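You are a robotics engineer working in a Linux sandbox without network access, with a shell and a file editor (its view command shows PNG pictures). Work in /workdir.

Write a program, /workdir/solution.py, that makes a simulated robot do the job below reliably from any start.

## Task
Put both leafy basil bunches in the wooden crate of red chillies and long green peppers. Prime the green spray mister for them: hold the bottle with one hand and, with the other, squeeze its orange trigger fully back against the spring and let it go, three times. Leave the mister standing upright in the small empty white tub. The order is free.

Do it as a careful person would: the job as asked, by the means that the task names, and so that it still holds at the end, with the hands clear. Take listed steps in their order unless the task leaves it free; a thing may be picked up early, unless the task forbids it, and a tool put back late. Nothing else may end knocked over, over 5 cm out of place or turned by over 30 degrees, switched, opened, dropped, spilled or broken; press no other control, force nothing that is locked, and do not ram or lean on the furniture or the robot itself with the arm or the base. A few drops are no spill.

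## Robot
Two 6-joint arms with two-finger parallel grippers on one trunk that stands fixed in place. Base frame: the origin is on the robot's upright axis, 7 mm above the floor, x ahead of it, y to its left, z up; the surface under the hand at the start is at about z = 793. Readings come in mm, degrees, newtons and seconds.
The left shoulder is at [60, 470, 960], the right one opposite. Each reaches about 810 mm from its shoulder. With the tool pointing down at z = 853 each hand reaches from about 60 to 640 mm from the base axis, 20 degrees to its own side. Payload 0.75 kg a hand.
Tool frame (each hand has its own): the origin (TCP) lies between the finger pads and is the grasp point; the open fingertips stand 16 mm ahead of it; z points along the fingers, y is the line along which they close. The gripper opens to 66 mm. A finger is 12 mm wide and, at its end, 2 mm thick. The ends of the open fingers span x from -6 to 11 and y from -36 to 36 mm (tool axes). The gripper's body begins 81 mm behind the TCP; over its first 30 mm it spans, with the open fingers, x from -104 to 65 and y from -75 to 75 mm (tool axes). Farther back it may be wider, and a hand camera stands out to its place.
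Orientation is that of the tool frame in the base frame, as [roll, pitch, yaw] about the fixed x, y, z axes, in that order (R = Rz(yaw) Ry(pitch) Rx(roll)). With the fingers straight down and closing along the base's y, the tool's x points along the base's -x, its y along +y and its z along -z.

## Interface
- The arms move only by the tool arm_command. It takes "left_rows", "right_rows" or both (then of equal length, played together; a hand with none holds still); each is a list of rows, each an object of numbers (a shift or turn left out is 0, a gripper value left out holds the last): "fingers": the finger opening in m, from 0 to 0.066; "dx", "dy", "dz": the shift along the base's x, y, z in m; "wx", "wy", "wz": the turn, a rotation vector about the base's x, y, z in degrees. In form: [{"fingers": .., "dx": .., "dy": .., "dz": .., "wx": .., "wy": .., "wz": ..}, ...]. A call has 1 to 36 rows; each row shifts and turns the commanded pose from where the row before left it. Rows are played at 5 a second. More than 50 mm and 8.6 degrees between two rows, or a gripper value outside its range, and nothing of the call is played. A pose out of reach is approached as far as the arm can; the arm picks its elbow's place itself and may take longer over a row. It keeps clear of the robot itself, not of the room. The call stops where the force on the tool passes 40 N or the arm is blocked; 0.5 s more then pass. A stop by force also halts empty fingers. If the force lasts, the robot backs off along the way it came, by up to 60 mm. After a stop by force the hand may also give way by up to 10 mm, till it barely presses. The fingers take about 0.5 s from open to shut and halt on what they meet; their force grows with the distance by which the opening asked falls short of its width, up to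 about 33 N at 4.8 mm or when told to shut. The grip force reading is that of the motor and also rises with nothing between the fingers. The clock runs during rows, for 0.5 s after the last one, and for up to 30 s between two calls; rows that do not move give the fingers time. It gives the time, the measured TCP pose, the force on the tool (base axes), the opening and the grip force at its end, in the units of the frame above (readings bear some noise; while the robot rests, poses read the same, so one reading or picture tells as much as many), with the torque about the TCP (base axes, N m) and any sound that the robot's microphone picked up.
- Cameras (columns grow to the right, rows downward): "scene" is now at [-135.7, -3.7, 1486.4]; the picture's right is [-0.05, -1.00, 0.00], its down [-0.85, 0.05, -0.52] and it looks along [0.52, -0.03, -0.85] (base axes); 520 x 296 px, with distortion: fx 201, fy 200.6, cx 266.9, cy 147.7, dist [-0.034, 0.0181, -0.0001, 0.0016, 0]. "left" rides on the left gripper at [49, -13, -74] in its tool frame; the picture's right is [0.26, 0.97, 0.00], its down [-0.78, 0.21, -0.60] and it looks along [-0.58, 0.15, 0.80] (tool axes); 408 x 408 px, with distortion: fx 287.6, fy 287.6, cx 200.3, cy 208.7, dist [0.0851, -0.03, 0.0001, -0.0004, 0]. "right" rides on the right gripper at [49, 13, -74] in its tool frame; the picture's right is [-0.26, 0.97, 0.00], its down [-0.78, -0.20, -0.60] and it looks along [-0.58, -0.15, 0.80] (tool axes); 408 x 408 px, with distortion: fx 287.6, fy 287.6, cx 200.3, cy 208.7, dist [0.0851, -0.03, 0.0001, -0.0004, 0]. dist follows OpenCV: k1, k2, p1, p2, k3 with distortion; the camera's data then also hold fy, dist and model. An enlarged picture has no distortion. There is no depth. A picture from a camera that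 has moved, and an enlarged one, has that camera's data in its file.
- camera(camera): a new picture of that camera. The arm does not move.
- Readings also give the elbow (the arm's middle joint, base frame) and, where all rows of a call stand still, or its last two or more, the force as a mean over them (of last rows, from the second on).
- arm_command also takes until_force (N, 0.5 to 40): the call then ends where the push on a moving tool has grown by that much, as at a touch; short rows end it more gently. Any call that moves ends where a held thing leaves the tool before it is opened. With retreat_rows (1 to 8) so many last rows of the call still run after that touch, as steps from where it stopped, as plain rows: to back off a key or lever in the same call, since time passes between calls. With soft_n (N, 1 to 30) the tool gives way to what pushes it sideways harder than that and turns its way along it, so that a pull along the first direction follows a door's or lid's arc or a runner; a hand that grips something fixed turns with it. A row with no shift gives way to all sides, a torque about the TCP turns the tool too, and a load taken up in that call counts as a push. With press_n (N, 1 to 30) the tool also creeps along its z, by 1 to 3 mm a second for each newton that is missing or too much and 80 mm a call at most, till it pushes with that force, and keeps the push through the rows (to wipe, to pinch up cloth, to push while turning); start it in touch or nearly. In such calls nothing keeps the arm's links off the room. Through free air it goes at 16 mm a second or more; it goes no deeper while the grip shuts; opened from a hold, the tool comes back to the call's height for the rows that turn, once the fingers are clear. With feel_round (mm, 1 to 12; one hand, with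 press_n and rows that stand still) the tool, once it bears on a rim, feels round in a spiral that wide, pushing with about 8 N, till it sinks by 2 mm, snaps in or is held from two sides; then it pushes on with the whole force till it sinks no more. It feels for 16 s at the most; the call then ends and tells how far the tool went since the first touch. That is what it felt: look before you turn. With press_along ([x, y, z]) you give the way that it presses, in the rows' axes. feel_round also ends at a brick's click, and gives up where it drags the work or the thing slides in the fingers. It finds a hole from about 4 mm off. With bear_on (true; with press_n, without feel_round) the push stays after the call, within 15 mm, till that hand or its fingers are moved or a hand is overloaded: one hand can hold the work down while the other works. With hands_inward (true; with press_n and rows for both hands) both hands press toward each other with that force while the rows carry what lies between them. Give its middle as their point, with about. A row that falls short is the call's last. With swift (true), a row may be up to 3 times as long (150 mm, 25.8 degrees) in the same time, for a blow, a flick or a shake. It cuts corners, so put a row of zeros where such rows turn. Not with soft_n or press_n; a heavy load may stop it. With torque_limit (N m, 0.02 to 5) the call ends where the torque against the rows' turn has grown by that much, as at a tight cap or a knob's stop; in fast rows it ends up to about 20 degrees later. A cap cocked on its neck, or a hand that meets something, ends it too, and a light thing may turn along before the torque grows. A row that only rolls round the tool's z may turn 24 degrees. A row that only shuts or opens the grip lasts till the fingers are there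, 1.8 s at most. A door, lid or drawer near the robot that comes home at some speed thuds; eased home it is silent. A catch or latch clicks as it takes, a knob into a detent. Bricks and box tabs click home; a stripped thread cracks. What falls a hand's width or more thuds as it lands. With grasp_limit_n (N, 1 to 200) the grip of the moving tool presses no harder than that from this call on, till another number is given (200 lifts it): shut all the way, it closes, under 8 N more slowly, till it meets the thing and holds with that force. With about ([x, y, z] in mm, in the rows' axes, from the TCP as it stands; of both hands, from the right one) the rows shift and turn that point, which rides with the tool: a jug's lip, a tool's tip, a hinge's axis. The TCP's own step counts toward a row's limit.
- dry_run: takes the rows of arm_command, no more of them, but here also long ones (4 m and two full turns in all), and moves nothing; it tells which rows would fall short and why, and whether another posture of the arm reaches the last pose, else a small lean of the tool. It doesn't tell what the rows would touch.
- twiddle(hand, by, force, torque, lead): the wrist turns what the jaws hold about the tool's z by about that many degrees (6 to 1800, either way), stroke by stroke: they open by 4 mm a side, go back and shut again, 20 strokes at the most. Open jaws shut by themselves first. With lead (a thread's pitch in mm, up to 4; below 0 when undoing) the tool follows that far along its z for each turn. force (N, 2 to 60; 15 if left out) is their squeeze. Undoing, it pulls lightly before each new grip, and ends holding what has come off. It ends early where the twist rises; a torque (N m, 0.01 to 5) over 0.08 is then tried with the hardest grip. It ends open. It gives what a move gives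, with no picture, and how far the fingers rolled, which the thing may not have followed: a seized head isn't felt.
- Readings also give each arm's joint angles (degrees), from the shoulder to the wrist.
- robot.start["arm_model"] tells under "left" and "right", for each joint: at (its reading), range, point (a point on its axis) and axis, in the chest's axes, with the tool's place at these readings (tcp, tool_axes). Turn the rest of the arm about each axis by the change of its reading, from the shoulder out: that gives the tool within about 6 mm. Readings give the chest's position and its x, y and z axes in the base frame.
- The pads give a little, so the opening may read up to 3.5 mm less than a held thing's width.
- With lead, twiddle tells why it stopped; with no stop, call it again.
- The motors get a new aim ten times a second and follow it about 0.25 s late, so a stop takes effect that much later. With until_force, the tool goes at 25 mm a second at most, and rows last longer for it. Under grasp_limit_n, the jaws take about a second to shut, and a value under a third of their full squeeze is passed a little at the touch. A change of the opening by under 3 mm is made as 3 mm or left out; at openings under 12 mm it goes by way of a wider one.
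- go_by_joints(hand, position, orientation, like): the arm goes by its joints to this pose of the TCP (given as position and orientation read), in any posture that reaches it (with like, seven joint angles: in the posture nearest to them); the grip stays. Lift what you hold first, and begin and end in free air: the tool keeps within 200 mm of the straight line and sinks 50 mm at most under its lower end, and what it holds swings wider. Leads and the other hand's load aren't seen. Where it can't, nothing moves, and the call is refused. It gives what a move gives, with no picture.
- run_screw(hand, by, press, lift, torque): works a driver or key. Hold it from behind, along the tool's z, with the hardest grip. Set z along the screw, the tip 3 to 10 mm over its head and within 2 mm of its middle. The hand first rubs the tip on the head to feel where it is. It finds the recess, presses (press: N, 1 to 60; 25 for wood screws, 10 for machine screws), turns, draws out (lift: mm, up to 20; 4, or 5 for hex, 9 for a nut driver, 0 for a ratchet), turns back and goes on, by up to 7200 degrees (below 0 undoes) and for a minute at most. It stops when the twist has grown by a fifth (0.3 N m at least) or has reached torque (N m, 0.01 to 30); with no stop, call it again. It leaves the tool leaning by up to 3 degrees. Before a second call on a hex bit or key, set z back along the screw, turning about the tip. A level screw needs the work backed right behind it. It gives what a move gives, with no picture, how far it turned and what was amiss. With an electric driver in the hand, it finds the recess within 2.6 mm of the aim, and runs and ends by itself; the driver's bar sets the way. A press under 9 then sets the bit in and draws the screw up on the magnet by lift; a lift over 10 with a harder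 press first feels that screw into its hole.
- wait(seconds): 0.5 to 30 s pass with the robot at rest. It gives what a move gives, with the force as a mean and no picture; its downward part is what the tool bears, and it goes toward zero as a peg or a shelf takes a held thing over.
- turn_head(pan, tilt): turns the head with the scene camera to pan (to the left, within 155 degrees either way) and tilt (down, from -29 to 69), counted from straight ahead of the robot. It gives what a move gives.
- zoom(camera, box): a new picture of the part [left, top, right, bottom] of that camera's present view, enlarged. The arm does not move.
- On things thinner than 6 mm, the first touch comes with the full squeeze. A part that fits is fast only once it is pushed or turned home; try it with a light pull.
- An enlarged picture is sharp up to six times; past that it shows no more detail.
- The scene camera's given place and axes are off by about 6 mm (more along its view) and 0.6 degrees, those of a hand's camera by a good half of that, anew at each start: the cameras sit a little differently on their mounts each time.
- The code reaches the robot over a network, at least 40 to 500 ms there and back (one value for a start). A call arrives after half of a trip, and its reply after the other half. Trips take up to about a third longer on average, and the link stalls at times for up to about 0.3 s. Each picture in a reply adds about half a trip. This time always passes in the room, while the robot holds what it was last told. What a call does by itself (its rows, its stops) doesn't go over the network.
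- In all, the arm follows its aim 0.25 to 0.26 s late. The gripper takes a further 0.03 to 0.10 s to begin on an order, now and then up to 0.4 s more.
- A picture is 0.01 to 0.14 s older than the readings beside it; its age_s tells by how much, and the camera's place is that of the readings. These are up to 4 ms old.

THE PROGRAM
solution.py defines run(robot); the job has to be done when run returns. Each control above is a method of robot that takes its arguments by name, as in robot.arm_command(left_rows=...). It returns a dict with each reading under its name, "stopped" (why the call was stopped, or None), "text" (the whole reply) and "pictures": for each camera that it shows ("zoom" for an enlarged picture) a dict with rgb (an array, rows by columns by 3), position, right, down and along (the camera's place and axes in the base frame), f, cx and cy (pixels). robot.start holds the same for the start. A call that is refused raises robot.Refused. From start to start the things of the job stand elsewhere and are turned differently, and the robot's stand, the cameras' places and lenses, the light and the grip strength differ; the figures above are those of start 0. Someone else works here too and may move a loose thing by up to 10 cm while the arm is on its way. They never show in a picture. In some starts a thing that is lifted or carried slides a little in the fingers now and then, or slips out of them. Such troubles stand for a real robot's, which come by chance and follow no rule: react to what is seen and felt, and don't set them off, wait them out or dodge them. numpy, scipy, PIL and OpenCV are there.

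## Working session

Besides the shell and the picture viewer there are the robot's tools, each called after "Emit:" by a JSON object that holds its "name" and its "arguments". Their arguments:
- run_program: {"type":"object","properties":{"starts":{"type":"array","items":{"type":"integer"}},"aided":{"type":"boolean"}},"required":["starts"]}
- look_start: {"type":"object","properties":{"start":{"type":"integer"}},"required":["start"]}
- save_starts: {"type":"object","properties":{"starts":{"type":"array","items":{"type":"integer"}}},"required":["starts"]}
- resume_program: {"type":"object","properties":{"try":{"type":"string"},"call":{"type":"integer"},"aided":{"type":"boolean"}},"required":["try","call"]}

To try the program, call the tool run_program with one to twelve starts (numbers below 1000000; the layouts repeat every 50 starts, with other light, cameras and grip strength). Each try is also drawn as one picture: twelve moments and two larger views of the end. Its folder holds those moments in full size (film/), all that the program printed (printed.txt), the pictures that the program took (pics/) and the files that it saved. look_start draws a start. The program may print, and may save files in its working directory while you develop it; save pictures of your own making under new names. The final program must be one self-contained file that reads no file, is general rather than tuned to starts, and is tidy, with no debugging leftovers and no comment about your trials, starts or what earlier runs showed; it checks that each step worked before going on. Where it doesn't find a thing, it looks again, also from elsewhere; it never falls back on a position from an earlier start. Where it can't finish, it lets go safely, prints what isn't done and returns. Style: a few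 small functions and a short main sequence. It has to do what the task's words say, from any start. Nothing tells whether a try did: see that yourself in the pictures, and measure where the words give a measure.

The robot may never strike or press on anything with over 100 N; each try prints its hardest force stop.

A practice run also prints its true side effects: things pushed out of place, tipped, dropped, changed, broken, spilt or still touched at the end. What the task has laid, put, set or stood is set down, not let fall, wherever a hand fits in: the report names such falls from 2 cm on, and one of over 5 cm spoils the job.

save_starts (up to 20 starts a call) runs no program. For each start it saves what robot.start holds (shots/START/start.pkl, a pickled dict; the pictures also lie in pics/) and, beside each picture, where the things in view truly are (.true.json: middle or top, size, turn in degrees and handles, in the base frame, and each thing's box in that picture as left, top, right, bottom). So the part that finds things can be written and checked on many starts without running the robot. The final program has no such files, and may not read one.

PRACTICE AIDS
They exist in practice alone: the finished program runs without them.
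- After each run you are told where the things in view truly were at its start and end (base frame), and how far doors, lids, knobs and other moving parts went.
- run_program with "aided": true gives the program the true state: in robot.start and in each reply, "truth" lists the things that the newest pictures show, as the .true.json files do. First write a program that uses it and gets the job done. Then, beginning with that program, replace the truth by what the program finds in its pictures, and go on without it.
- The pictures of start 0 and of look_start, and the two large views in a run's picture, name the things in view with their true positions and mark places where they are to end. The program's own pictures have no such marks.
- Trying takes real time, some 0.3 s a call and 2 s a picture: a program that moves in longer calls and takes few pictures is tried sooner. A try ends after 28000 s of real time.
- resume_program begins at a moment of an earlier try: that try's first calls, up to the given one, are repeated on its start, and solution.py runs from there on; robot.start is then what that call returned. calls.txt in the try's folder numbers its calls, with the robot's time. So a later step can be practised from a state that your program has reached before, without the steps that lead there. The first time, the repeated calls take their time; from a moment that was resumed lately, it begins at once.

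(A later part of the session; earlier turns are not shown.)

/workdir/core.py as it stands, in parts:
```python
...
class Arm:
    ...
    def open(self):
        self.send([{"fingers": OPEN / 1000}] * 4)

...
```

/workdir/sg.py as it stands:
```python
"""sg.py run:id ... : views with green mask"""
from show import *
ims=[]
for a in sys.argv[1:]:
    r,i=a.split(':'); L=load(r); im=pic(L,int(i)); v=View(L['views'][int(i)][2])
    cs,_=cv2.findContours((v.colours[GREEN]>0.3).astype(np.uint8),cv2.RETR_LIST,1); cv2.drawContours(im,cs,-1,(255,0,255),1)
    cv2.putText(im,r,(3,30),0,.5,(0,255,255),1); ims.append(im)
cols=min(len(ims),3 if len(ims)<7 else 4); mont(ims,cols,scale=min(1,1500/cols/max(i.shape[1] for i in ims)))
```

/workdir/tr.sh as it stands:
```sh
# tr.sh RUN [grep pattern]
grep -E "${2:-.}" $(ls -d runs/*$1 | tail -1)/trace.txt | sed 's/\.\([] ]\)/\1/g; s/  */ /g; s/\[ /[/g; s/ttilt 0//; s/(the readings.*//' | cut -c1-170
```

Emit:
{"name": "run_program", "arguments": {"starts": [119,120,121,123,124,127,129,133,134,136,139,108], "aided": true}}

```text
start 119: the program ran to its end; ended at 376 s after 186 calls; force stops 1, the hardest at 40 N; side effects: mister tipped; picture: runs/043_start119/film.png
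truly, at the start (base frame, mm): basil bunch middle [308.0, -20.0, 827.0], turned 0.0 degrees; chilli crate middle [359.0, 230.0, 832.0], turned -90.0 degrees; basil bunch middle [288.0, -178.0, 820.0], turned 16.0 degrees; water mister middle [264.0, -301.0, 904.0], turned 65.0 degrees; water mister trigger middle [251.0, -329.0, 971.0], turned to -0.0 degrees (shut 0.0, open 20.0); small serving tub top [450.0, -170.0, 794.0], turned -90.0 degrees; red chilli middle [363.0, 123.0, 819.0], turned -175.0 degrees; red chilli middle [313.0, 119.0, 804.0], turned 6.0 degrees; red chilli middle [338.0, 150.0, 803.0], turned -177.0 degrees; red chilli middle [346.0, 132.0, 806.0], turned -169.0 degrees; red chilli middle [355.0, 97.0, 802.0], turned -17.0 degrees; red chilli middle [280.0, 159.0, 804.0], turned 108.0 degrees; yellow oxheart tomato middle [514.0, 101.0, 930.0], turned -78.0 degrees; red chilli middle [264.0, 157.0, 802.0], turned 99.0 degrees; red chilli middle [363.0, 161.0, 820.0], turned -169.0 degrees; long green pepper middle [322.0, 248.0, 843.0], turned 85.0 degrees
truly, at the end (base frame, mm): basil bunch middle [396.0, 181.0, 881.0], turned 99.0 degrees; chilli crate middle [359.0, 230.0, 832.0], turned -90.0 degrees; basil bunch middle [314.0, 163.0, 867.0], turned 103.0 degrees; water mister middle [394.0, -348.0, 814.0], turned 53.0 degrees; water mister trigger middle [430.0, -413.0, 809.0], turned to -0.0 degrees (shut 0.0, open 20.0); small serving tub top [450.0, -170.0, 794.0], turned -90.0 degrees; long green pepper middle [270.0, 315.0, 850.0], turned -99.0 degrees; orange tomato middle [531.0, 395.0, 900.0], turned -78.0 degrees; long green pepper middle [358.0, 358.0, 827.0], turned -1.0 degrees; long green pepper middle [280.0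, 291.0, 859.0], turned -109.0 degrees; long green pepper middle [328.0, 286.0, 866.0], turned 95.0 degrees; long green pepper middle [328.0, 369.0, 804.0], turned -9.0 degrees; long green pepper middle [303.0, 288.0, 850.0], turned -98.0 degrees; long green pepper middle [374.0, 382.0, 804.0], turned -15.0 degrees; long green pepper middle [297.0, 298.0, 834.0], turned -105.0 degrees; long green pepper middle [368.0, 323.0, 821.0], turned 30.0 degrees
truly, parts that move: water mister trigger turns from 0 (shut) to 20 (open) degrees: -0 at the start, -0 to -0 on the way, -0 at the end
Looking again: stopped in row 8 (left hand): the held thing left the tool; the commanded pose is now the measured one
Looking again: stopped in row 35 (right hand): the force on the tool passed its limit at 40 N (the readings are from after the stop); the commanded pose is now the measured one
Looking again: the mister is not where it was
Looking again: the mister is not where it was
Looking again: the mister is not where it was
Looking again: the mister is not where it was
Not done: three squeezes of the trigger, the mister upright in the tub

start 120: the program ran to its end; ended at 413 s after 223 calls; force stops 0; side effects: none; picture: runs/043_start120/film.png
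truly, at the start (base frame, mm): basil bunch middle [255.0, -37.0, 826.0], turned 90.0 degrees; chilli crate middle [335.0, 230.0, 831.0], turned -88.0 degrees; basil bunch middle [288.0, -169.0, 819.0], turned -141.0 degrees; water mister middle [286.0, -349.0, 902.0], turned -71.0 degrees; water mister trigger middle [277.0, -320.0, 970.0], turned to -0.0 degrees (shut 0.0, open 20.0); small serving tub top [441.0, -230.0, 793.0], turned -109.0 degrees; yellow oxheart tomato middle [494.0, 107.0, 929.0], turned -76.0 degrees; pink beef tomato middle [425.0, 12.0, 826.0], turned -79.0 degrees; red chilli middle [343.0, 124.0, 818.0], turned -173.0 degrees; yellow oxheart tomato middle [522.0, 21.0, 914.0], turned -74.0 degrees; red chilli middle [326.0, 132.0, 805.0], turned -167.0 degrees; red chilli middle [318.0, 150.0, 802.0], turned -175.0 degrees; red chilli middle [388.0, 110.0, 804.0], turned 175.0 degrees; red chilli middle [400.0, 145.0, 840.0], turned -149.0 degrees; red chilli middle [259.0, 157.0, 803.0], turned 110.0 degrees; red chilli middle [243.0, 154.0, 801.0], turned 101.0 degrees
truly, at the end (base frame, mm): basil bunch middle [394.0, 149.0, 872.0], turned 98.0 degrees; chilli crate middle [335.0, 230.0, 831.0], turned -88.0 degrees; basil bunch middle [282.0, 159.0, 854.0], turned 142.0 degrees; water mister middle [444.0, -222.0, 906.0], turned -110.0 degrees; water mister trigger middle [455.0, -193.0, 974.0], turned to -0.0 degrees (shut 0.0, open 20.0); small serving tub top [441.0, -230.0, 793.0], turned -109.0 degrees; orange tomato middle [502.0, 401.0, 899.0], turned -76.0 degrees; long green pepper middle [243.0, 312.0, 849.0], turned -97.0 degrees; long green pepper middle [331.0, 358.0, 826.0], turned 2.0 degrees; long green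 pepper middle [296.0, 282.0, 864.0], turned 97.0 degrees; long green pepper middle [256.0, 290.0, 852.0], turned -109.0 degrees; long green pepper middle [345.0, 383.0, 803.0], turned -13.0 degrees; long green pepper middle [281.0, 286.0, 847.0], turned -98.0 degrees; long green pepper middle [300.0, 368.0, 803.0], turned -7.0 degrees; long green pepper middle [272.0, 296.0, 832.0], turned -101.0 degrees; long green pepper middle [341.0, 323.0, 820.0], turned 33.0 degrees
truly, parts that move: water mister trigger turns from 0 (shut) to 20 (open) degrees: -0 at the start, -0 to 20 on the way, -0 at the end
Done.

start 121: the program ran to its end; ended at 430 s after 232 calls; force stops 0; side effects: none; picture: runs/043_start121/film.png
truly, at the start (base frame, mm): basil bunch middle [393.0, 7.0, 830.0], turned -7.0 degrees; chilli crate middle [473.0, 248.0, 835.0], turned -97.0 degrees; basil bunch middle [350.0, -171.0, 823.0], turned -12.0 degrees; water mister middle [521.0, -299.0, 907.0], turned 171.0 degrees; small serving tub top [522.0, -182.0, 797.0], turned -20.0 degrees; red chilli middle [387.0, 188.0, 807.0], turned 101.0 degrees; small serving tub middle [522.0, -182.0, 822.0], turned -20.0 degrees; red chilli middle [443.0, 172.0, 806.0], turned 176.0 degrees; red chilli middle [449.0, 153.0, 809.0], turned -176.0 degrees; red chilli middle [465.0, 142.0, 822.0], turned 179.0 degrees; pickling cucumber middle [649.0, -194.0, 943.0], turned 87.0 degrees; pickling cucumber middle [658.0, -273.0, 924.0], turned -71.0 degrees; pink beef tomato middle [528.0, 19.0, 830.0], turned -88.0 degrees; red chilli middle [469.0, 180.0, 823.0], turned -176.0 degrees; pickling cucumber middle [651.0, -282.0, 896.0], turned -87.0 degrees; pickling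 cucumber middle [648.0, -195.0, 899.0], turned 115.0 degrees
truly, at the end (base frame, mm): basil bunch middle [512.0, 183.0, 879.0], turned 87.0 degrees; chilli crate middle [473.0, 248.0, 835.0], turned -97.0 degrees; basil bunch middle [416.0, 192.0, 870.0], turned 88.0 degrees; water mister middle [530.0, -183.0, 910.0], turned 161.0 degrees; water mister trigger middle [559.0, -193.0, 978.0], turned to -0.0 degrees (shut 0.0, open 20.0); long green pepper middle [395.0, 344.0, 853.0], turned -106.0 degrees; long green pepper middle [402.0, 319.0, 861.0], turned -116.0 degrees; long green pepper middle [426.0, 313.0, 853.0], turned -106.0 degrees; long green pepper middle [449.0, 308.0, 869.0], turned 88.0 degrees; long green pepper middle [421.0, 323.0, 836.0], turned -111.0 degrees; long green pepper middle [460.0, 391.0, 807.0], turned -15.0 degrees; long green pepper middle [488.0, 376.0, 830.0], turned -7.0 degrees; long green pepper middle [380.0, 292.0, 820.0], turned 83.0 degrees; long green pepper middle [445.0, 352.0, 810.0], turned -46.0 degrees; long green pepper middle [476.0, 276.0, 863.0], turned 91.0 degrees; long green pepper middle [440.0, 270.0, 846.0], turned 78.0 degrees
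truly, parts that move: water mister trigger turns from 0 (shut) to 20 (open) degrees: -0 at the start, -0 to 20 on the way, -0 at the end
Done.

start 123: the program ran to its end; ended at 459 s after 248 calls; force stops 1, the hardest at 40 N; side effects: none; picture: runs/043_start123/film.png
truly, at the start (base frame, mm): basil bunch middle [435.0, 48.0, 828.0], turned 4.0 degrees; chilli crate middle [469.0, 300.0, 833.0], turned -86.0 degrees; basil bunch middle [432.0, -119.0, 820.0], turned 110.0 degrees; water mister middle [474.0, -242.0, 904.0], turned 146.0 degrees; small serving tub top [588.0, -78.0, 795.0], turned 2.0 degrees; red chilli middle [395.0, 224.0, 805.0], turned 112.0 degrees; red chilli middle [430.0, 186.0, 804.0], turned 10.0 degrees; red chilli middle [454.0, 219.0, 804.0], turned -173.0 degrees; long green pepper middle [385.0, 356.0, 860.0], turned -105.0 degrees; long green pepper middle [431.0, 316.0, 843.0], turned 89.0 degrees; red chilli middle [463.0, 202.0, 807.0], turned -165.0 degrees; long green pepper middle [369.0, 325.0, 818.0], turned 94.0 degrees; small serving tub middle [588.0, -78.0, 819.0], turned 2.0 degrees; long green pepper middle [432.0, 355.0, 866.0], turned 98.0 degrees; red chilli middle [480.0, 194.0, 820.0], turned -171.0 degrees; long green pepper middle [390.0, 323.0, 816.0], turned 90.0 degrees
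truly, at the end (base frame, mm): basil bunch middle [524.0, 236.0, 876.0], turned 99.0 degrees; chilli crate middle [469.0, 300.0, 833.0], turned -86.0 degrees; basil bunch middle [445.0, 222.0, 865.0], turned 104.0 degrees; water mister middle [599.0, -75.0, 908.0], turned -175.0 degrees; water mister trigger middle [630.0, -73.0, 976.0], turned to -0.0 degrees (shut 0.0, open 20.0); long green pepper middle [374.0, 379.0, 850.0], turned -95.0 degrees; long green pepper middle [385.0, 356.0, 859.0], turned -105.0 degrees; long green pepper middle [434.0, 354.0, 866.0], turned 99.0 degrees; long green pepper middle [409.0, 354.0, 851.0], turned -94.0 degrees; long green pepper middle [403.0, 364.0, 834.0], turned -100.0 degrees; long green pepper middle [459.0, 428.0, 828.0], turned 4.0 degrees; long green pepper middle [429.0, 437.0, 805.0], turned -5.0 degrees; long green pepper middle [422.0, 397.0, 808.0], turned -35.0 degrees; long green pepper middle [466.0, 327.0, 861.0], turned 102.0 degrees; long green pepper middle [454.0, 328.0, 846.0], turned 90.0 degrees; long green pepper middle [471.0, 394.0, 822.0], turned 34.0 degrees
truly, parts that move: water mister trigger turns from 0 (shut) to 20 (open) degrees: -0 at the start, -0 to 20 on the way, -0 at the end
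Done.

start 124: the program ran to its end; ended at 521 s after 277 calls; force stops 0; side effects: none; picture: runs/043_start124/film.png
truly, at the start (base frame, mm): basil bunch middle [380.0, 93.0, 836.0], turned 165.0 degrees; chilli crate middle [488.0, 338.0, 841.0], turned -96.0 degrees; basil bunch middle [365.0, -64.0, 828.0], turned -6.0 degrees; water mister middle [506.0, -223.0, 912.0], turned 15.0 degrees; water mister trigger middle [476.0, -231.0, 980.0], turned to -0.0 degrees (shut 0.0, open 20.0); small serving tub top [529.0, -88.0, 803.0], turned 99.0 degrees; small serving tub middle [529.0, -88.0, 827.0], turned 99.0 degrees; red chilli middle [458.0, 261.0, 811.0], turned 176.0 degrees; red chilli middle [480.0, 231.0, 828.0], turned 179.0 degrees; pickling cucumber middle [665.0, -105.0, 949.0], turned 88.0 degrees; pink beef tomato middle [543.0, 108.0, 836.0], turned -87.0 degrees; red chilli middle [484.0, 269.0, 828.0], turned -176.0 degrees; long green pepper middle [454.0, 360.0, 851.0], turned 78.0 degrees; pickling cucumber middle [674.0, -183.0, 929.0], turned -71.0 degrees; red chilli middle [516.0, 258.0, 814.0], turned 161.0 degrees; pickling cucumber middle [664.0, -105.0, 904.0], turned 115.0 degrees
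truly, at the end (base frame, mm): basil bunch middle [533.0, 248.0, 884.0], turned 92.0 degrees; chilli crate middle [488.0, 338.0, 841.0], turned -96.0 degrees; basil bunch middle [440.0, 271.0, 874.0], turned 98.0 degrees; water mister middle [532.0, -79.0, 916.0], turned -94.0 degrees; water mister trigger middle [533.0, -48.0, 984.0], turned to -0.0 degrees (shut 0.0, open 20.0); small serving tub top [529.0, -88.0, 802.0], turned 99.0 degrees; long green pepper middle [409.0, 433.0, 858.0], turned -105.0 degrees; long green pepper middle [417.0, 408.0, 866.0], turned -116.0 degrees; long green pepper middle [441.0, 403.0, 858.0], turned -104.0 degrees; long green pepper middle [464.0, 398.0, 875.0], turned 88.0 degrees; long green pepper middle [435.0, 413.0, 842.0], turned -110.0 degrees; long green pepper middle [395.0, 381.0, 826.0], turned 83.0 degrees; long green pepper middle [455.0, 360.0, 851.0], turned 77.0 degrees; long green pepper middle [490.0, 365.0, 869.0], turned 92.0 degrees; long green pepper middle [415.0, 375.0, 823.0], turned 79.0 degrees; long green pepper middle [479.0, 368.0, 854.0], turned 79.0 degrees
truly, parts that move: water mister trigger turns from 0 (shut) to 20 (open) degrees: -0 at the start, -0 to 20 on the way, -0 at the end
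Looking again: stopped in row 8 (right hand): the held thing left the tool; the commanded pose is now the measured one
Looking again: the left arm fell short
Done.

start 127: the program ran to its end; ended at 273 s after 120 calls; force stops 0; side effects: none; picture: runs/043_start127/film.png
truly, at the start (base frame, mm): basil bunch middle [289.0, -102.0, 840.0], turned 1.0 degrees; chilli crate middle [338.0, 148.0, 845.0], turned -89.0 degrees; basil bunch middle [291.0, -203.0, 832.0], turned -92.0 degrees; water mister middle [347.0, -430.0, 916.0], turned -8.0 degrees; water mister trigger middle [316.0, -426.0, 984.0], turned to -0.0 degrees (shut 0.0, open 20.0); small serving tub top [433.0, -251.0, 807.0], turned -89.0 degrees; yellow plum tomato middle [599.0, 426.0, 934.0], turned 24.0 degrees; orange tomato middle [508.0, 315.0, 913.0], turned -78.0 degrees; yellow plum tomato middle [631.0, 401.0, 953.0], turned 91.0 degrees; yellow plum tomato middle [598.0, 355.0, 932.0], turned -32.0 degrees; yellow plum tomato middle [614.0, 392.0, 914.0], turned 153.0 degrees; yellow plum tomato middle [603.0, 422.0, 891.0], turned 3.0 degrees; orange tomato middle [582.0, 270.0, 960.0], turned -67.0 degrees; yellow plum tomato middle [593.0, 381.0, 889.0], turned 74.0 degrees; yellow plum tomato middle [644.0, 335.0, 955.0], turned -133.0 degrees; small tomato punnet middle [623.0, 381.0, 909.0], turned -100.0 degrees
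truly, at the end (base frame, mm): basil bunch middle [390.0, 57.0, 920.0], turned 81.0 degrees; chilli crate middle [342.0, 191.0, 845.0], turned -88.0 degrees; basil bunch middle [301.0, 120.0, 867.0], turned 126.0 degrees; water mister middle [347.0, -430.0, 916.0], turned -8.0 degrees; water mister trigger middle [316.0, -426.0, 984.0], turned to -0.0 degrees (shut 0.0, open 20.0); small serving tub top [433.0, -251.0, 807.0], turned -89.0 degrees; long green pepper middle [339.0, 318.0, 839.0], turned 2.0 degrees; long green pepper middle [353.0, 344.0, 817.0], turned -14.0 degrees; long green pepper middle [246.0, 274.0, 857.0], turned -100.0 degrees; orange tomato middle [508.0, 315.0, 913.0], turned -78.0 degrees; long green pepper middle [308.0, 330.0, 817.0], turned -8.0 degrees; yellow plum tomato middle [599.0, 426.0, 934.0], turned 24.0 degrees; long green pepper middle [259.0, 252.0, 853.0], turned -107.0 degrees; long green pepper middle [286.0, 245.0, 858.0], turned -100.0 degrees; long green pepper middle [349.0, 281.0, 834.0], turned 34.0 degrees; long green pepper middle [309.0, 229.0, 875.0], turned 106.0 degrees
truly, parts that move: water mister trigger turns from 0 (shut) to 20 (open) degrees: -0 at the start, -0 to -0 on the way, -0 at the end
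Looking again: the basil is not where it was
Looking again: the basil is not where it was
Looking again: the left arm fell short
Looking again: no hand gets at the basil
Looking again: no hand gets at the basil
Looking again: no hand gets at the basil
Looking again: no hand gets at the basil
Looking again: no hand gets at the basil
Not done: both basil bunches in the crate, three squeezes of the trigger, the mister upright in the tub

start 129: the program ran to its end; ended at 414 s after 208 calls; force stops 0; side effects: none; picture: runs/043_start129/film.png
truly, at the start (base frame, mm): basil bunch middle [295.0, -75.0, 841.0], turned -172.0 degrees; chilli crate middle [366.0, 191.0, 846.0], turned -86.0 degrees; basil bunch middle [338.0, -150.0, 833.0], turned 4.0 degrees; water mister middle [358.0, -401.0, 917.0], turned -85.0 degrees; water mister trigger middle [355.0, -370.0, 985.0], turned to -0.0 degrees (shut 0.0, open 20.0); small serving tub top [476.0, -248.0, 808.0], turned 8.0 degrees; red chilli middle [327.0, 77.0, 817.0], turned 10.0 degrees; red chilli middle [377.0, 85.0, 833.0], turned -171.0 degrees; red chilli middle [350.0, 110.0, 817.0], turned -174.0 degrees; red chilli middle [359.0, 93.0, 820.0], turned -165.0 degrees; red chilli middle [291.0, 116.0, 817.0], turned 112.0 degrees; red chilli middle [276.0, 113.0, 815.0], turned 103.0 degrees; red chilli middle [370.0, 59.0, 815.0], turned -14.0 degrees; red chilli middle [374.0, 123.0, 833.0], turned -165.0 degrees; long green pepper middle [328.0, 207.0, 856.0], turned 89.0 degrees; yellow oxheart tomato middle [529.0, 74.0, 943.0], turned -74.0 degrees
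truly, at the end (base frame, mm): basil bunch middle [425.0, 109.0, 887.0], turned 103.0 degrees; chilli crate middle [365.0, 189.0, 846.0], turned -86.0 degrees; basil bunch middle [337.0, 113.0, 879.0], turned 102.0 degrees; water mister middle [486.0, -245.0, 921.0], turned -174.0 degrees; water mister trigger middle [517.0, -242.0, 989.0], turned to -0.0 degrees (shut 0.0, open 20.0); orange tomato middle [527.0, 367.0, 914.0], turned -75.0 degrees; long green pepper middle [267.0, 269.0, 861.0], turned -98.0 degrees; long green pepper middle [356.0, 317.0, 840.0], turned 4.0 degrees; long green pepper middle [369.0, 342.0, 818.0], turned -11.0 degrees; long green pepper middle [325.0, 326.0, 818.0], turned -5.0 degrees; long green pepper middle [281.0, 246.0, 869.0], turned -105.0 degrees; long green pepper middle [331.0, 243.0, 879.0], turned 99.0 degrees; long green pepper middle [305.0, 244.0, 863.0], turned -95.0 degrees; yellow plum tomato middle [610.0, 483.0, 935.0], turned 27.0 degrees; long green pepper middle [367.0, 283.0, 835.0], turned 34.0 degrees; long green pepper middle [299.0, 253.0, 846.0], turned -100.0 degrees
truly, parts that move: water mister trigger turns from 0 (shut) to 20 (open) degrees: -0 at the start, -0 to 20 on the way, -0 at the end
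Done.

start 133: the program ran to its end; ended at 415 s after 235 calls; force stops 0; side effects: none; picture: runs/043_start133/film.png
truly, at the start (base frame, mm): basil bunch middle [336.0, 47.0, 829.0], turned -4.0 degrees; chilli crate middle [405.0, 292.0, 833.0], turned -94.0 degrees; basil bunch middle [304.0, -24.0, 821.0], turned 177.0 degrees; water mister middle [284.0, -192.0, 905.0], turned 163.0 degrees; water mister trigger middle [313.0, -201.0, 973.0], turned to -0.0 degrees (shut 0.0, open 20.0); small serving tub top [485.0, -185.0, 795.0], turned 93.0 degrees; red chilli middle [401.0, 185.0, 821.0], turned -179.0 degrees; red chilli middle [385.0, 196.0, 807.0], turned -173.0 degrees; red chilli middle [379.0, 214.0, 804.0], turned 178.0 degrees; red chilli middle [321.0, 228.0, 805.0], turned 104.0 degrees; small serving tub middle [485.0, -185.0, 820.0], turned 93.0 degrees; pickling cucumber middle [601.0, -142.0, 941.0], turned 90.0 degrees; pink beef tomato middle [470.0, 65.0, 829.0], turned -85.0 degrees; yellow oxheart tomato middle [550.0, 153.0, 931.0], turned -82.0 degrees; red chilli middle [404.0, 224.0, 821.0], turned -173.0 degrees; red chilli middle [460.0, 201.0, 843.0], turned -155.0 degrees
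truly, at the end (base frame, mm): basil bunch middle [449.0, 207.0, 877.0], turned 89.0 degrees; chilli crate middle [405.0, 287.0, 833.0], turned -93.0 degrees; basil bunch middle [346.0, 225.0, 852.0], turned 113.0 degrees; water mister middle [476.0, -171.0, 909.0], turned -85.0 degrees; water mister trigger middle [474.0, -140.0, 976.0], turned to -0.0 degrees (shut 0.0, open 20.0); long green pepper middle [317.0, 378.0, 848.0], turned -105.0 degrees; long green pepper middle [329.0, 355.0, 845.0], turned -112.0 degrees; long green pepper middle [375.0, 334.0, 863.0], turned 97.0 degrees; long green pepper middle [358.0, 346.0, 846.0], turned -104.0 degrees; long green pepper middle [350.0, 357.0, 832.0], turned -105.0 degrees; long green pepper middle [413.0, 415.0, 828.0], turned -4.0 degrees; long green pepper middle [383.0, 428.0, 806.0], turned -12.0 degrees; long green pepper middle [370.0, 389.0, 808.0], turned -43.0 degrees; long green pepper middle [407.0, 309.0, 861.0], turned 97.0 degrees; long green pepper middle [428.0, 439.0, 805.0], turned -18.0 degrees; long green pepper middle [421.0, 378.0, 823.0], turned 30.0 degrees
truly, parts that move: water mister trigger turns from 0 (shut) to 20 (open) degrees: -0 at the start, -0 to 20 on the way, -0 at the end
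Looking again: the basil is not where it was
Done.

start 134: the program ran to its end; ended at 411 s after 232 calls; force stops 0; side effects: none; picture: runs/043_start134/film.png
truly, at the start (base frame, mm): basil bunch middle [287.0, -35.0, 834.0], turned 1.0 degrees; chilli crate middle [334.0, 215.0, 838.0], turned -89.0 degrees; basil bunch middle [289.0, -124.0, 826.0], turned 1.0 degrees; water mister middle [313.0, -359.0, 910.0], turned 139.0 degrees; water mister trigger middle [336.0, -379.0, 978.0], turned to -0.0 degrees (shut 0.0, open 20.0); small serving tub top [446.0, -226.0, 800.0], turned -86.0 degrees; yellow oxheart tomato middle [491.0, 90.0, 936.0], turned -77.0 degrees; red chilli middle [340.0, 109.0, 826.0], turned -174.0 degrees; pink beef tomato middle [419.0, -5.0, 834.0], turned -80.0 degrees; yellow oxheart tomato middle [517.0, 2.0, 921.0], turned -75.0 degrees; red chilli middle [323.0, 118.0, 812.0], turned -168.0 degrees; red chilli middle [315.0, 135.0, 809.0], turned -177.0 degrees; red chilli middle [385.0, 94.0, 811.0], turned 174.0 degrees; red chilli middle [397.0, 129.0, 848.0], turned -150.0 degrees; red chilli middle [339.0, 147.0, 826.0], turned -168.0 degrees; red chilli middle [256.0, 144.0, 810.0], turned 109.0 degrees
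truly, at the end (base frame, mm): basil bunch middle [386.0, 132.0, 878.0], turned 109.0 degrees; chilli crate middle [334.0, 214.0, 838.0], turned -89.0 degrees; basil bunch middle [292.0, 144.0, 872.0], turned 101.0 degrees; water mister middle [443.0, -217.0, 914.0], turned -84.0 degrees; water mister trigger middle [440.0, -186.0, 981.0], turned to -0.0 degrees (shut 0.0, open 20.0); small serving tub top [446.0, -226.0, 800.0], turned -86.0 degrees; orange tomato middle [504.0, 383.0, 907.0], turned -78.0 degrees; long green pepper middle [244.0, 299.0, 856.0], turned -98.0 degrees; long green pepper middle [332.0, 343.0, 833.0], turned 1.0 degrees; long green pepper middle [302.0, 271.0, 872.0], turned 95.0 degrees; long green pepper middle [254.0, 275.0, 865.0], turned -108.0 degrees; long green pepper middle [347.0, 367.0, 810.0], turned -14.0 degrees; long green pepper middle [302.0, 353.0, 810.0], turned -8.0 degrees; long green pepper middle [277.0, 272.0, 856.0], turned -98.0 degrees; yellow plum tomato middle [594.0, 494.0, 927.0], turned 24.0 degrees; long green pepper middle [342.0, 309.0, 828.0], turned 30.0 degrees
truly, parts that move: water mister trigger turns from 0 (shut) to 20 (open) degrees: -0 at the start, -0 to 20 on the way, -0 at the end
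Done.

start 136: the program ran to its end; ended at 547 s after 275 calls; force stops 0; side effects: none; picture: runs/043_start136/film.png
truly, at the start (base frame, mm): basil bunch middle [353.0, 62.0, 838.0], turned 6.0 degrees; chilli crate middle [380.0, 315.0, 842.0], turned -84.0 degrees; basil bunch middle [374.0, -65.0, 830.0], turned 14.0 degrees; water mister middle [532.0, -221.0, 914.0], turned 177.0 degrees; water mister trigger middle [562.0, -223.0, 982.0], turned to -0.0 degrees (shut 0.0, open 20.0); small serving tub top [509.0, -74.0, 804.0], turned -84.0 degrees; red chilli middle [308.0, 237.0, 814.0], turned 113.0 degrees; red chilli middle [395.0, 209.0, 830.0], turned -169.0 degrees; red chilli middle [368.0, 233.0, 813.0], turned -172.0 degrees; red chilli middle [377.0, 217.0, 816.0], turned -163.0 degrees; red chilli middle [391.0, 247.0, 830.0], turned -164.0 degrees; long green pepper middle [342.0, 329.0, 853.0], turned 91.0 degrees; red chilli middle [441.0, 198.0, 815.0], turned 178.0 degrees; yellow oxheart tomato middle [547.0, 202.0, 940.0], turned -72.0 degrees; pink beef tomato middle [483.0, 102.0, 838.0], turned -75.0 degrees; red chilli middle [450.0, 234.0, 852.0], turned -145.0 degrees
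truly, at the end (base frame, mm): basil bunch middle [439.0, 236.0, 884.0], turned 110.0 degrees; chilli crate middle [380.0, 315.0, 842.0], turned -84.0 degrees; basil bunch middle [312.0, 240.0, 860.0], turned 119.0 degrees; water mister middle [510.0, -65.0, 918.0], turned -84.0 degrees; water mister trigger middle [507.0, -34.0, 986.0], turned to -0.0 degrees (shut 0.0, open 20.0); small serving tub top [509.0, -74.0, 804.0], turned -84.0 degrees; long green pepper middle [280.0, 392.0, 857.0], turned -96.0 degrees; long green pepper middle [337.0, 364.0, 874.0], turned 96.0 degrees; long green pepper middle [296.0, 370.0, 856.0], turned -104.0 degrees; long green pepper middle [324.0, 368.0, 857.0], turned -96.0 degrees; long green pepper middle [368.0, 442.0, 837.0], turned 6.0 degrees; long green pepper middle [314.0, 377.0, 842.0], turned -96.0 degrees; long green pepper middle [381.0, 340.0, 871.0], turned 102.0 degrees; long green pepper middle [337.0, 451.0, 815.0], turned -3.0 degrees; long green pepper middle [381.0, 408.0, 832.0], turned 37.0 degrees; long green pepper middle [389.0, 349.0, 855.0], turned -92.0 degrees
truly, parts that move: water mister trigger turns from 0 (shut) to 20 (open) degrees: -0 at the start, -0 to 20 on the way, -0 at the end
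Looking again: the basil is not where it was
Done.

start 139: the program ran to its end; ended at 587 s after 322 calls; force stops 0; side effects: none; picture: runs/043_start139/film.png
truly, at the start (base frame, mm): basil bunch middle [282.0, -89.0, 840.0], turned 42.0 degrees; chilli crate middle [362.0, 188.0, 845.0], turned -90.0 degrees; basil bunch middle [290.0, -251.0, 833.0], turned 112.0 degrees; water mister middle [287.0, -397.0, 917.0], turned 96.0 degrees; water mister trigger middle [290.0, -428.0, 984.0], turned to -0.0 degrees (shut 0.0, open 20.0); small serving tub top [431.0, -259.0, 807.0], turned -85.0 degrees; long green pepper middle [273.0, 273.0, 863.0], turned -99.0 degrees; orange tomato middle [534.0, 353.0, 913.0], turned -78.0 degrees; long green pepper middle [361.0, 317.0, 841.0], turned -1.0 degrees; long green pepper middle [282.0, 249.0, 873.0], turned -109.0 degrees; long green pepper middle [329.0, 245.0, 879.0], turned 94.0 degrees; long green pepper middle [305.0, 246.0, 864.0], turned -98.0 degrees; long green pepper middle [376.0, 340.0, 817.0], turned -15.0 degrees; pickling cucumber middle [589.0, -231.0, 953.0], turned 94.0 degrees; small serving tub middle [431.0, -259.0, 832.0], turned -85.0 degrees; pickling cucumber middle [608.0, -308.0, 934.0], turned -64.0 degrees
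truly, at the end (base frame, mm): basil bunch middle [401.0, 97.0, 896.0], turned -93.0 degrees; chilli crate middle [361.0, 186.0, 845.0], turned -90.0 degrees; basil bunch middle [337.0, 105.0, 878.0], turned 106.0 degrees; water mister middle [427.0, -253.0, 920.0], turned -86.0 degrees; water mister trigger middle [425.0, -222.0, 988.0], turned to -0.0 degrees (shut 0.0, open 20.0); small serving tub top [431.0, -259.0, 807.0], turned -85.0 degrees; long green pepper middle [272.0, 272.0, 863.0], turned -99.0 degrees; long green pepper middle [360.0, 315.0, 840.0], turned -1.0 degrees; orange tomato middle [534.0, 353.0, 913.0], turned -78.0 degrees; long green pepper middle [282.0, 248.0, 871.0], turned -110.0 degrees; long green pepper middle [330.0, 326.0, 817.0], turned -9.0 degrees; long green pepper middle [376.0, 339.0, 817.0], turned -15.0 degrees; long green pepper middle [329.0, 242.0, 879.0], turned 95.0 degrees; long green pepper middle [305.0, 244.0, 863.0], turned -99.0 degrees; long green pepper middle [299.0, 254.0, 847.0], turned -105.0 degrees; long green pepper middle [321.0, 286.0, 820.0], turned -40.0 degrees
truly, parts that move: water mister trigger turns from 0 (shut) to 20 (open) degrees: -0 at the start, -0 to 20 on the way, -0 at the end
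Looking again: the basil is not where it was
Looking again: stopped in row 10 (left hand): the held thing left the tool; the commanded pose is now the measured one
Looking again: the left arm fell short
Done.

start 108: the program ran to its end; ended at 365 s after 200 calls; force stops 0; side effects: none; picture: runs/043_start108/film.png
truly, at the start (base frame, mm): basil bunch middle [325.0, 114.0, 837.0], turned 3.0 degrees; chilli crate middle [365.0, 366.0, 842.0], turned -87.0 degrees; basil bunch middle [346.0, -20.0, 829.0], turned -2.0 degrees; water mister middle [293.0, -184.0, 913.0], turned 103.0 degrees; water mister trigger middle [299.0, -214.0, 981.0], turned to -0.0 degrees (shut 0.0, open 20.0); small serving tub top [445.0, -145.0, 804.0], turned 31.0 degrees; yellow oxheart tomato middle [525.0, 245.0, 939.0], turned -75.0 degrees; red chilli middle [374.0, 259.0, 829.0], turned -172.0 degrees; pink beef tomato middle [457.0, 148.0, 837.0], turned -78.0 degrees; yellow oxheart tomato middle [554.0, 159.0, 925.0], turned -73.0 degrees; red chilli middle [357.0, 268.0, 815.0], turned -166.0 degrees; red chilli middle [348.0, 285.0, 812.0], turned -175.0 degrees; red chilli middle [419.0, 246.0, 814.0], turned 176.0 degrees; red chilli middle [430.0, 281.0, 851.0], turned -148.0 degrees; red chilli middle [289.0, 291.0, 813.0], turned 111.0 degrees; red chilli middle [372.0, 297.0, 829.0], turned -166.0 degrees
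truly, at the end (base frame, mm): basil bunch middle [424.0, 284.0, 883.0], turned 97.0 degrees; chilli crate middle [365.0, 366.0, 842.0], turned -87.0 degrees; basil bunch middle [329.0, 292.0, 876.0], turned 104.0 degrees; water mister middle [451.0, -142.0, 917.0], turned -148.0 degrees; water mister trigger middle [477.0, -126.0, 985.0], turned to -0.0 degrees (shut 0.0, open 20.0); long green pepper middle [282.0, 423.0, 868.0], turned -106.0 degrees; long green pepper middle [330.0, 421.0, 875.0], turned 97.0 degrees; long green pepper middle [272.0, 447.0, 859.0], turned -96.0 degrees; long green pepper middle [306.0, 421.0, 859.0], turned -95.0 degrees; long green pepper middle [363.0, 394.0, 870.0], turned 101.0 degrees; long green pepper middle [300.0, 431.0, 843.0], turned -101.0 degrees; long green pepper middle [358.0, 494.0, 837.0], turned 3.0 degrees; long green pepper middle [352.0, 395.0, 856.0], turned 89.0 degrees; long green pepper middle [371.0, 401.0, 854.0], turned -92.0 degrees; long green pepper middle [328.0, 381.0, 852.0], turned 87.0 degrees; long green pepper middle [369.0, 460.0, 831.0], turned 32.0 degrees
truly, parts that move: water mister trigger turns from 0 (shut) to 20 (open) degrees: -0 at the start, -0 to 20 on the way, -0 at the end
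Done.
```

```bash
cd /workdir; grep -H '!!' runs/043_*/trace.txt | grep -v "click\|left the tool" | sed 's/trace.txt://; s/runs.043_//; s/(the readings.*//; s/, approached as far as the arm can//' | cut -c1-260; sh tr.sh 043_start119 | grep -v "fit \(crate\|tomato\|tub\)" | awk '/bring_mister/{f=1} f' | head -24 | cut -c1-160
```

```text
start119/[152 311s]    !! [] stopped in row 35 (right hand): the force on the tool passed its limit at 40 N 
start123/[227 428s]    !! [] stopped in row 2 (right hand): the force on the tool passed its limit at 40 N 
start124/[174 328s]    !! ["left hand out of reach: row 1 (row 1: the arm can't take that pose from this posture; short by 0.0 mm and 4.0 degrees)"] None
start127/[77 176s]    !! ["left hand out of reach: row 1 (row 1: the arm can't take that pose from this posture; short by 0.0 mm and 3.0 degrees)"] None
start139/[220 410s]    !! ["left hand out of reach: row 1 (row 1: the arm can't take that pose from this posture; short by 0.0 mm and 3.0 degrees)"] None
[131 251s] bring_mister
[131 251s] plan_carry lean 0 q [41 -6 104 -0 82 -24] [58 30 60 0 90 148] [283 -192 815] [303 -87 815] 90
[134 257s] fit mister right v27 0.57 [263 -296 792] yaw -115 tilt 1 moved [-0 0 -2] ERR [-6 -4 1] 0  ([-0.4, 1.7, 0.3], 0.43)
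[138 262s] fit mister right v28 0.63 [262 -296 792] yaw -115 tilt 1 moved [-0 -0 0] ERR [-6 -4 1] 0  ([-0.5, 1.8, 0.5], 0.41)
[142 268s] held water [266 -288 998] [13 -4 94] tilt 0 foot 791.0 w 23.7
[142 268s] shut right w 23.7 [266 -292 998] lean 1 q [41 -3 106 -0 78 -25] 
[143 269s] held water [265 -289 1023] [13 -4 119] tilt 0 foot 791.0 w 23.6
[144 277s] held water [290 -138 1015] [2 -40 112] tilt 22 foot 786.0 w 26.7
[145 280s] held water [299 -80 1011] [-37 -30 111] tilt 32 foot 775.0 w 25.2
[146 280s] fit mister scene v29 0.32 [297 -162 785] yaw 94 tilt 21 moved [-5 -71 -18] ERR [28 -34 10] 2 ttilt 32 
[147 285s] held water [305 -91 1026] [-53 -20 109] tilt 19 foot 781.0 w 24.3
[148 286s] held water [303 -91 1027] [-56 -20 108] tilt 19 foot 781.0 w 24.2
[149 286s] fit mister scene v30 0.13 [314 -73 781] yaw 86 tilt 10 moved [2 -46 -48] ERR [31 41 0] -1 ttilt 19 
[150 295s] held water [290 -145 1027] [5 -7 123] tilt 1 foot 791.0 w 23.7
[151 303s] held water [275 -223 1028] [13 3 123] tilt 7 foot 790.0 w 23.7
[152 311s] held water [274 -287 1018] [4 20 113] tilt 16 foot 783.0 w 26.4
[152 311s] !! [] stopped in row 35 (right hand): the force on the tool passed its limit at 40 N 
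[152 311s] PRINT Looking again: stopped in row 35 (right hand): the force on the tool passed its limit at 40 N 
[153 313s] open right [273 -291 1017]
[159 323s] fit mister scene v31 0.01 [258 -300 793] yaw -116 tilt 0 moved [-5 -4 -0] ERR [-142 40 16] 11 ttilt 95 
[159 323s] fit mister scene v31 0.33 [326 -295 794] yaw -122 tilt 1 moved [2 -3 0] ERR [-74 45 17] 5 ttilt 95 
[159 323s] basil v31
[160 323s] count_packed [3870 4383] 2 level 793
[160 323s] bring_mister
```

```bash
cd /workdir && sh tr.sh 043_start127 | grep -v "fit \(mister\|tomato\|tub\)" | awk '/calibrate \[/{f=1} f' | head -56 | cut -c1-150
```

```text
[30 70s] calibrate [0.7, -0.4, -0.0, -1.4, 1.3, 0.9] [-0.6, 0.0, 0.2, -0.5, 0.3, -2.4] [-1 -19 0] level err -3
[31 70s] fit crate scene v9 0.36 [340 146 800] yaw 4 tilt 0 moved [-2 -19 -1] ERR [2 -2 -4] -0  
[31 70s] fit crate scene v9 0.36 [340 146 801] yaw 4 tilt 0 moved [-0 -2 -1] ERR [2 -2 -3] -0  
[31 70s] basil v9 | [285 -194 801] -100 ERR [-9 -7] -8 112 | [269 -107 801] -2 ERR [-21 -5] -3 113
[32 70s] count_packed [900 207] 0 level 801
[32 70s] move_basil
[35 87s] basil v11 | [272 -104 801] -4 ERR [-17 -2] -5 113 | [296 -167 801] -43 ERR [-36 4] 49 112
[38 90s] basil v12 | [279 -123 801] -55 ERR [-10 -21] -56 113
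[38 90s] PRINT Looking again: the basil is not where it was
[45 104s] fit crate scene v13 0.36 [340 146 801] yaw 4 tilt 0 moved [0 -0 -0] ERR [2 -2 -3] -0  
[45 104s] basil v13 | [285 -194 801] -100 ERR [-9 -7] -8 112 | [269 -107 801] -1 ERR [-20 -5] -2 113
[46 104s] count_packed [882 207] 0 level 801
[46 104s] move_basil
[49 114s] basil v15 | [275 -130 801] -70 ERR [-14 -28] -71 113
[52 118s] basil v16 | [270 -110 801] -4 ERR [-19 -7] -5 113 | [292 -175 801] -16 ERR [-28 -0] 76 112
[52 118s] PRINT Looking again: the basil is not where it was
[58 131s] fit crate scene v17 0.36 [340 146 801] yaw 4 tilt 0 moved [0 -0 -1] ERR [2 -2 -3] 0  
[58 131s] basil v17 | [285 -194 801] -100 ERR [-9 -7] -8 112 | [269 -107 801] -1 ERR [-20 -5] -2 113
[59 131s] count_packed [882 207] 0 level 801
[59 131s] move_basil
[63 147s] basil v19 | [278 -101 801] 4 ERR [-11 2] 3 113 | [294 -178 801] -97 ERR [-26 2] -5 112
[67 151s] basil v20 | [273 -99 801] 6 ERR [-16 3] 5 113 | [296 -175 801] -101 ERR [-29 4] -9 112
[72 161s] held basil [287 -105 826] [-6 -1 -18] tilt 2 foot 803.0 w 41.9
[72 161s] shut left w 41.9 [290 -100 828] lean 16 q [-71 65 39 9 63 124] 
[73 164s] held basil [287 -104 909] [-28 -8 39] tilt 105 foot 796.0 w 32.5
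[74 165s] held basil [289 -104 921] [-28 -7 40] tilt 107 foot 806.0 w 31.9
[75 171s] held basil [379 68 927] [-20 -2 -6] tilt 28 foot 875.0 w 29.8
[76 174s] held basil [390 72 899] [-4 3 -24] tilt 30 foot 859.0 w 31.6
[77 176s] !! ["left hand out of reach, approached as far as the arm can: row 1 (row 1: the arm can't take that pose from this posture; short by 0.0 mm
[77 176s] PRINT Looking again: the left arm fell short
[86 192s] fit crate scene v21 0.35 [343 188 801] yaw 5 tilt 0 moved [3 42 0] ERR [1 -3 -3] -0  
[86 192s] fit crate scene v21 0.36 [344 190 800] yaw 5 tilt 0 moved [4 2 -1] ERR [2 -1 -4] -0  
[86 192s] basil v21 | [284 -194 801] -99 ERR [-9 -7] -7 112 | [470 19 801] 79 ERR [-25 -85] -2 113 | [432 25 801] 40 ERR [-25 -47] -41 113
[87 192s] count_packed [3861 657] 1 level 801
[87 192s] move_basil
[90 206s] basil v23 | [292 -193 801] -99 ERR [-10 1] -7 112
[92 208s] basil v24 | [293 -192 801] -101 ERR [-11 2] -9 112
[97 218s] held basil [287 -201 824] [2 -3 -8] tilt 0 foot 804.0 w 50.5
[97 218s] shut right w 50.5 [289 -207 823] lean 8 q [48 31 102 1 56 -32] 
[98 220s] held basil [286 -202 925] [2 -3 -8] tilt 0 foot 905.0 w 50.5
[99 229s] held basil [301 67 919] [-2 -2 -9] tilt 10 foot 894.0 w 48.7
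[100 231s] held basil [302 113 917] [-1 -1 -9] tilt 11 foot 885.0 w 48.7
[101 233s] held basil [301 119 878] [-3 -3 -5] tilt 47 foot 819.0 w 47.4
[102 235s] open right [308 114 875]
[104 242s] held basil [294 121 944] [-28 -6 71] tilt 52 foot 803.0 w 32.9
[104 242s] shut right w 32.9 [301 116 941] lean 22 q [68 58 31 -0 69 152] 
[105 244s] open right [301 116 941]
[111 257s] fit crate scene v25 0.36 [344 189 801] yaw 5 tilt 0 moved [-0 -0 -1] ERR [2 -2 -3] -0  
[111 257s] basil v25 | [451 22 801] 178 ERR [-25 -66] 97 113
[112 257s] count_packed [3627 4869] 2 level 801
[112 257s] move_basil
[112 257s] clear_mister
[112 257s] PRINT Looking again: no hand gets at the basil
[113 257s] fit crate scene v27 0.36 [344 189 801] yaw 5 tilt 0 moved [-0 0 -1] ERR [2 -2 -3] -0  
[113 257s] basil v27 | [470 19 801] 80 ERR [-25 -85] -1 113 | [432 25 801] 40 ERR [-25 -47] -41 113
[114 257s] count_packed [3627 4842] 2 level 801
```

```bash
cd /workdir && cat > sl2.py <<'E'
"""slide of the mister along its axis during each carry"""
import glob,re,sys,numpy as np
for f in sorted(glob.glob('runs/%s_*/trace.txt'%sys.argv[1])):
    o=[];cur=None;last=None
    for l in open(f):
        if 'held water' in l:
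            n=[float(x) for x in re.findall(r'-?\d+\.?\d*',l.split('held water')[1])]; last=n
            if cur is not None: cur.append(n)
        if 'shut right' in l and last and last[-1]<30: cur=[last]
        if 'open right' in l and cur:
            a=np.array(cur); s=(a[:,2]-a[:,7])-(a[0,2]-a[0,7]); cur=None
            if len(s)>1 and (s.max()>11 or s[1]>5): o.append((s[1:7].astype(int).tolist(),'tilt',int(a[:,6].max()),'w',a[-1,-1]))
    if o: print(f[5:-10],*o)
E
python3 sl2.py '0[234][0-9]' | sed 's/np.float64//g'; python3 sl2.py 019 | sed 's/np.float64//g'
```

```text
020_start27 ([15, 27, 25, 26, 27, 22], 'tilt', 23, 'w', (23.8))
025_start3 ([0, 26, 26, 26, 26, 25], 'tilt', 1, 'w', (23.8))
025_start6 ([16, 20, 20, 20, 20], 'tilt', 2, 'w', (23.8))
037_start15 ([1, 0, 17, 22, 22, 18], 'tilt', 2, 'w', (23.7)) ([2, 1, 18, 24, 23, 19], 'tilt', 2, 'w', (23.7)) ([1, 1, 18, 23, 22, 23], 'tilt', 3, 'w', (23.7)) ([1, 1, 18, 23, 22, 19], 'tilt', 3, 'w', (23.7)) ([0, 1, 18, 24, 23, 23], 'tilt', 2, 'w', (23.7))
037_start22 ([100], 'tilt', 95, 'w', (0.0))
038_start15 ([1, 1, 18, 25, 23, 24], 'tilt', 5, 'w', (23.7))
038_start37 ([15, 17, 17, 16, 16, 16], 'tilt', 3, 'w', (23.8))
038_start66 ([21, 25, 25, 25, 25, 25], 'tilt', 3, 'w', (23.7))
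038_start72 ([52], 'tilt', 0, 'w', (0.0))
039_start22 ([9, 111, 110, 104, 104, 104], 'tilt', 95, 'w', (27.5))
040_start32 ([78], 'tilt', 95, 'w', (0.0)) ([-2, 0, 112, 111, 111, 111], 'tilt', 95, 'w', (27.8))
041_start35 ([5, 7, 99, 98, 98, 98], 'tilt', 83, 'w', (28.2))
043_start119 ([25, 22, 29, 38, 39, 29], 'tilt', 32, 'w', (26.4))
043_start124 ([1, 2, 1, 36], 'tilt', 1, 'w', (0.0))
043_start129 ([1, 28, 29, 29, 28, 28], 'tilt', 5, 'w', (23.8))
019_start33 ([50], 'tilt', 0, 'w', (0.0))
```

```bash
cd /workdir
cat > sl3.py <<'E'
"""basil: width and tilt through each carry"""
import glob,re,sys,numpy as np
k=0
for f in sorted(sum((glob.glob('runs/%s_*/trace.txt'%a) for a in sys.argv[1:]),[])):
    cur=None;last=None
    for l in open(f):
        if 'held basil' in l:
            last=[float(x) for x in re.findall(r'-?\d+\.?\d*',l.split('held basil')[1])]
            if cur is not None: cur.append(last)
        elif ' shut ' in l and last and abs(last[5])<30 and last[-1]<63: cur=[last]
        elif ' open ' in l and cur:
            a=np.array(cur); cur=last=None; k+=1
            if abs(a[:-1,-1]-a[0,-1]).max()>2.5 or a[1,6]>15 or abs(a[1,3:6]-a[0,3:6]).max()>6: print(f[5:-10],a[0,3:6].astype(int),'dz',(a[1:,5]-a[0,5]).astype(int),'tilt',a[1:,6].astype(int),'w',a[:,-1].round().astype(int))
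print(k)
E
python3 sl3.py 025 037 038 043 | sed 's/  */ /g; s/\[ /[/g'; for s in 124 139; do sh tr.sh 043_start$s | grep -B3 'out of reach' | cut -c1-130; done; python3 sg.py 043_start127:11 043_start127:12 043_start127:15 043_start127:16 043_start127:19 037_start31:12
```

```text
025_start10 [-1 1 -5] dz [65] tilt [0] w [57 36]
037_start10 [-2 0 -2] dz [17 17 16 10] tilt [0 0 9 11] w [55 53 53 51 48]
037_start14 [26 11 -15] dz [3 4 5 4] tilt [5 5 16 17] w [62 57 57 57 57]
037_start18 [5 -4 -17] dz [43] tilt [0] w [47 27]
037_start31 [27 14 -7] dz [8 8 8] tilt [7 12 12] w [61 57 57 57]
043_start119 [-6 11 -14] dz [71] tilt [0] w [50 30]
043_start119 [-8 13 -17] dz [-2 7 6] tilt [24 36 25] w [51 51 51 49]
043_start124 [-8 0 -1] dz [1 0 -1 -3] tilt [5 6 8 14] w [55 52 52 52 51]
043_start139 [3 7 -13] dz [71] tilt [87] w [47 27]
113
[173 326s] held water [390 -106 953] [-38 -3 14] tilt 0 foot 799.0 w 45.8
[173 326s] !! ['heard: click'] None
[173 326s] shut left w 45.8 [389 -107 957] lean 72 q [-74 58 52 81 54 76] 20.0
[174 328s] !! ["left hand out of reach, approached as far as the arm can: row 1 (row 1: the arm can't take that pose from this pos
[219 408s] held water [301 -80 957] [-35 0 17] tilt 1 foot 805.0 w 43.4
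[219 408s] !! ['heard: click'] None
[219 408s] shut left w 43.4 [298 -81 956] lean 69 q [-83 49 67 80 60 69] 20.0
[220 410s] !! ["left hand out of reach, approached as far as the arm can: row 1 (row 1: the arm can't take that pose from this pos
```

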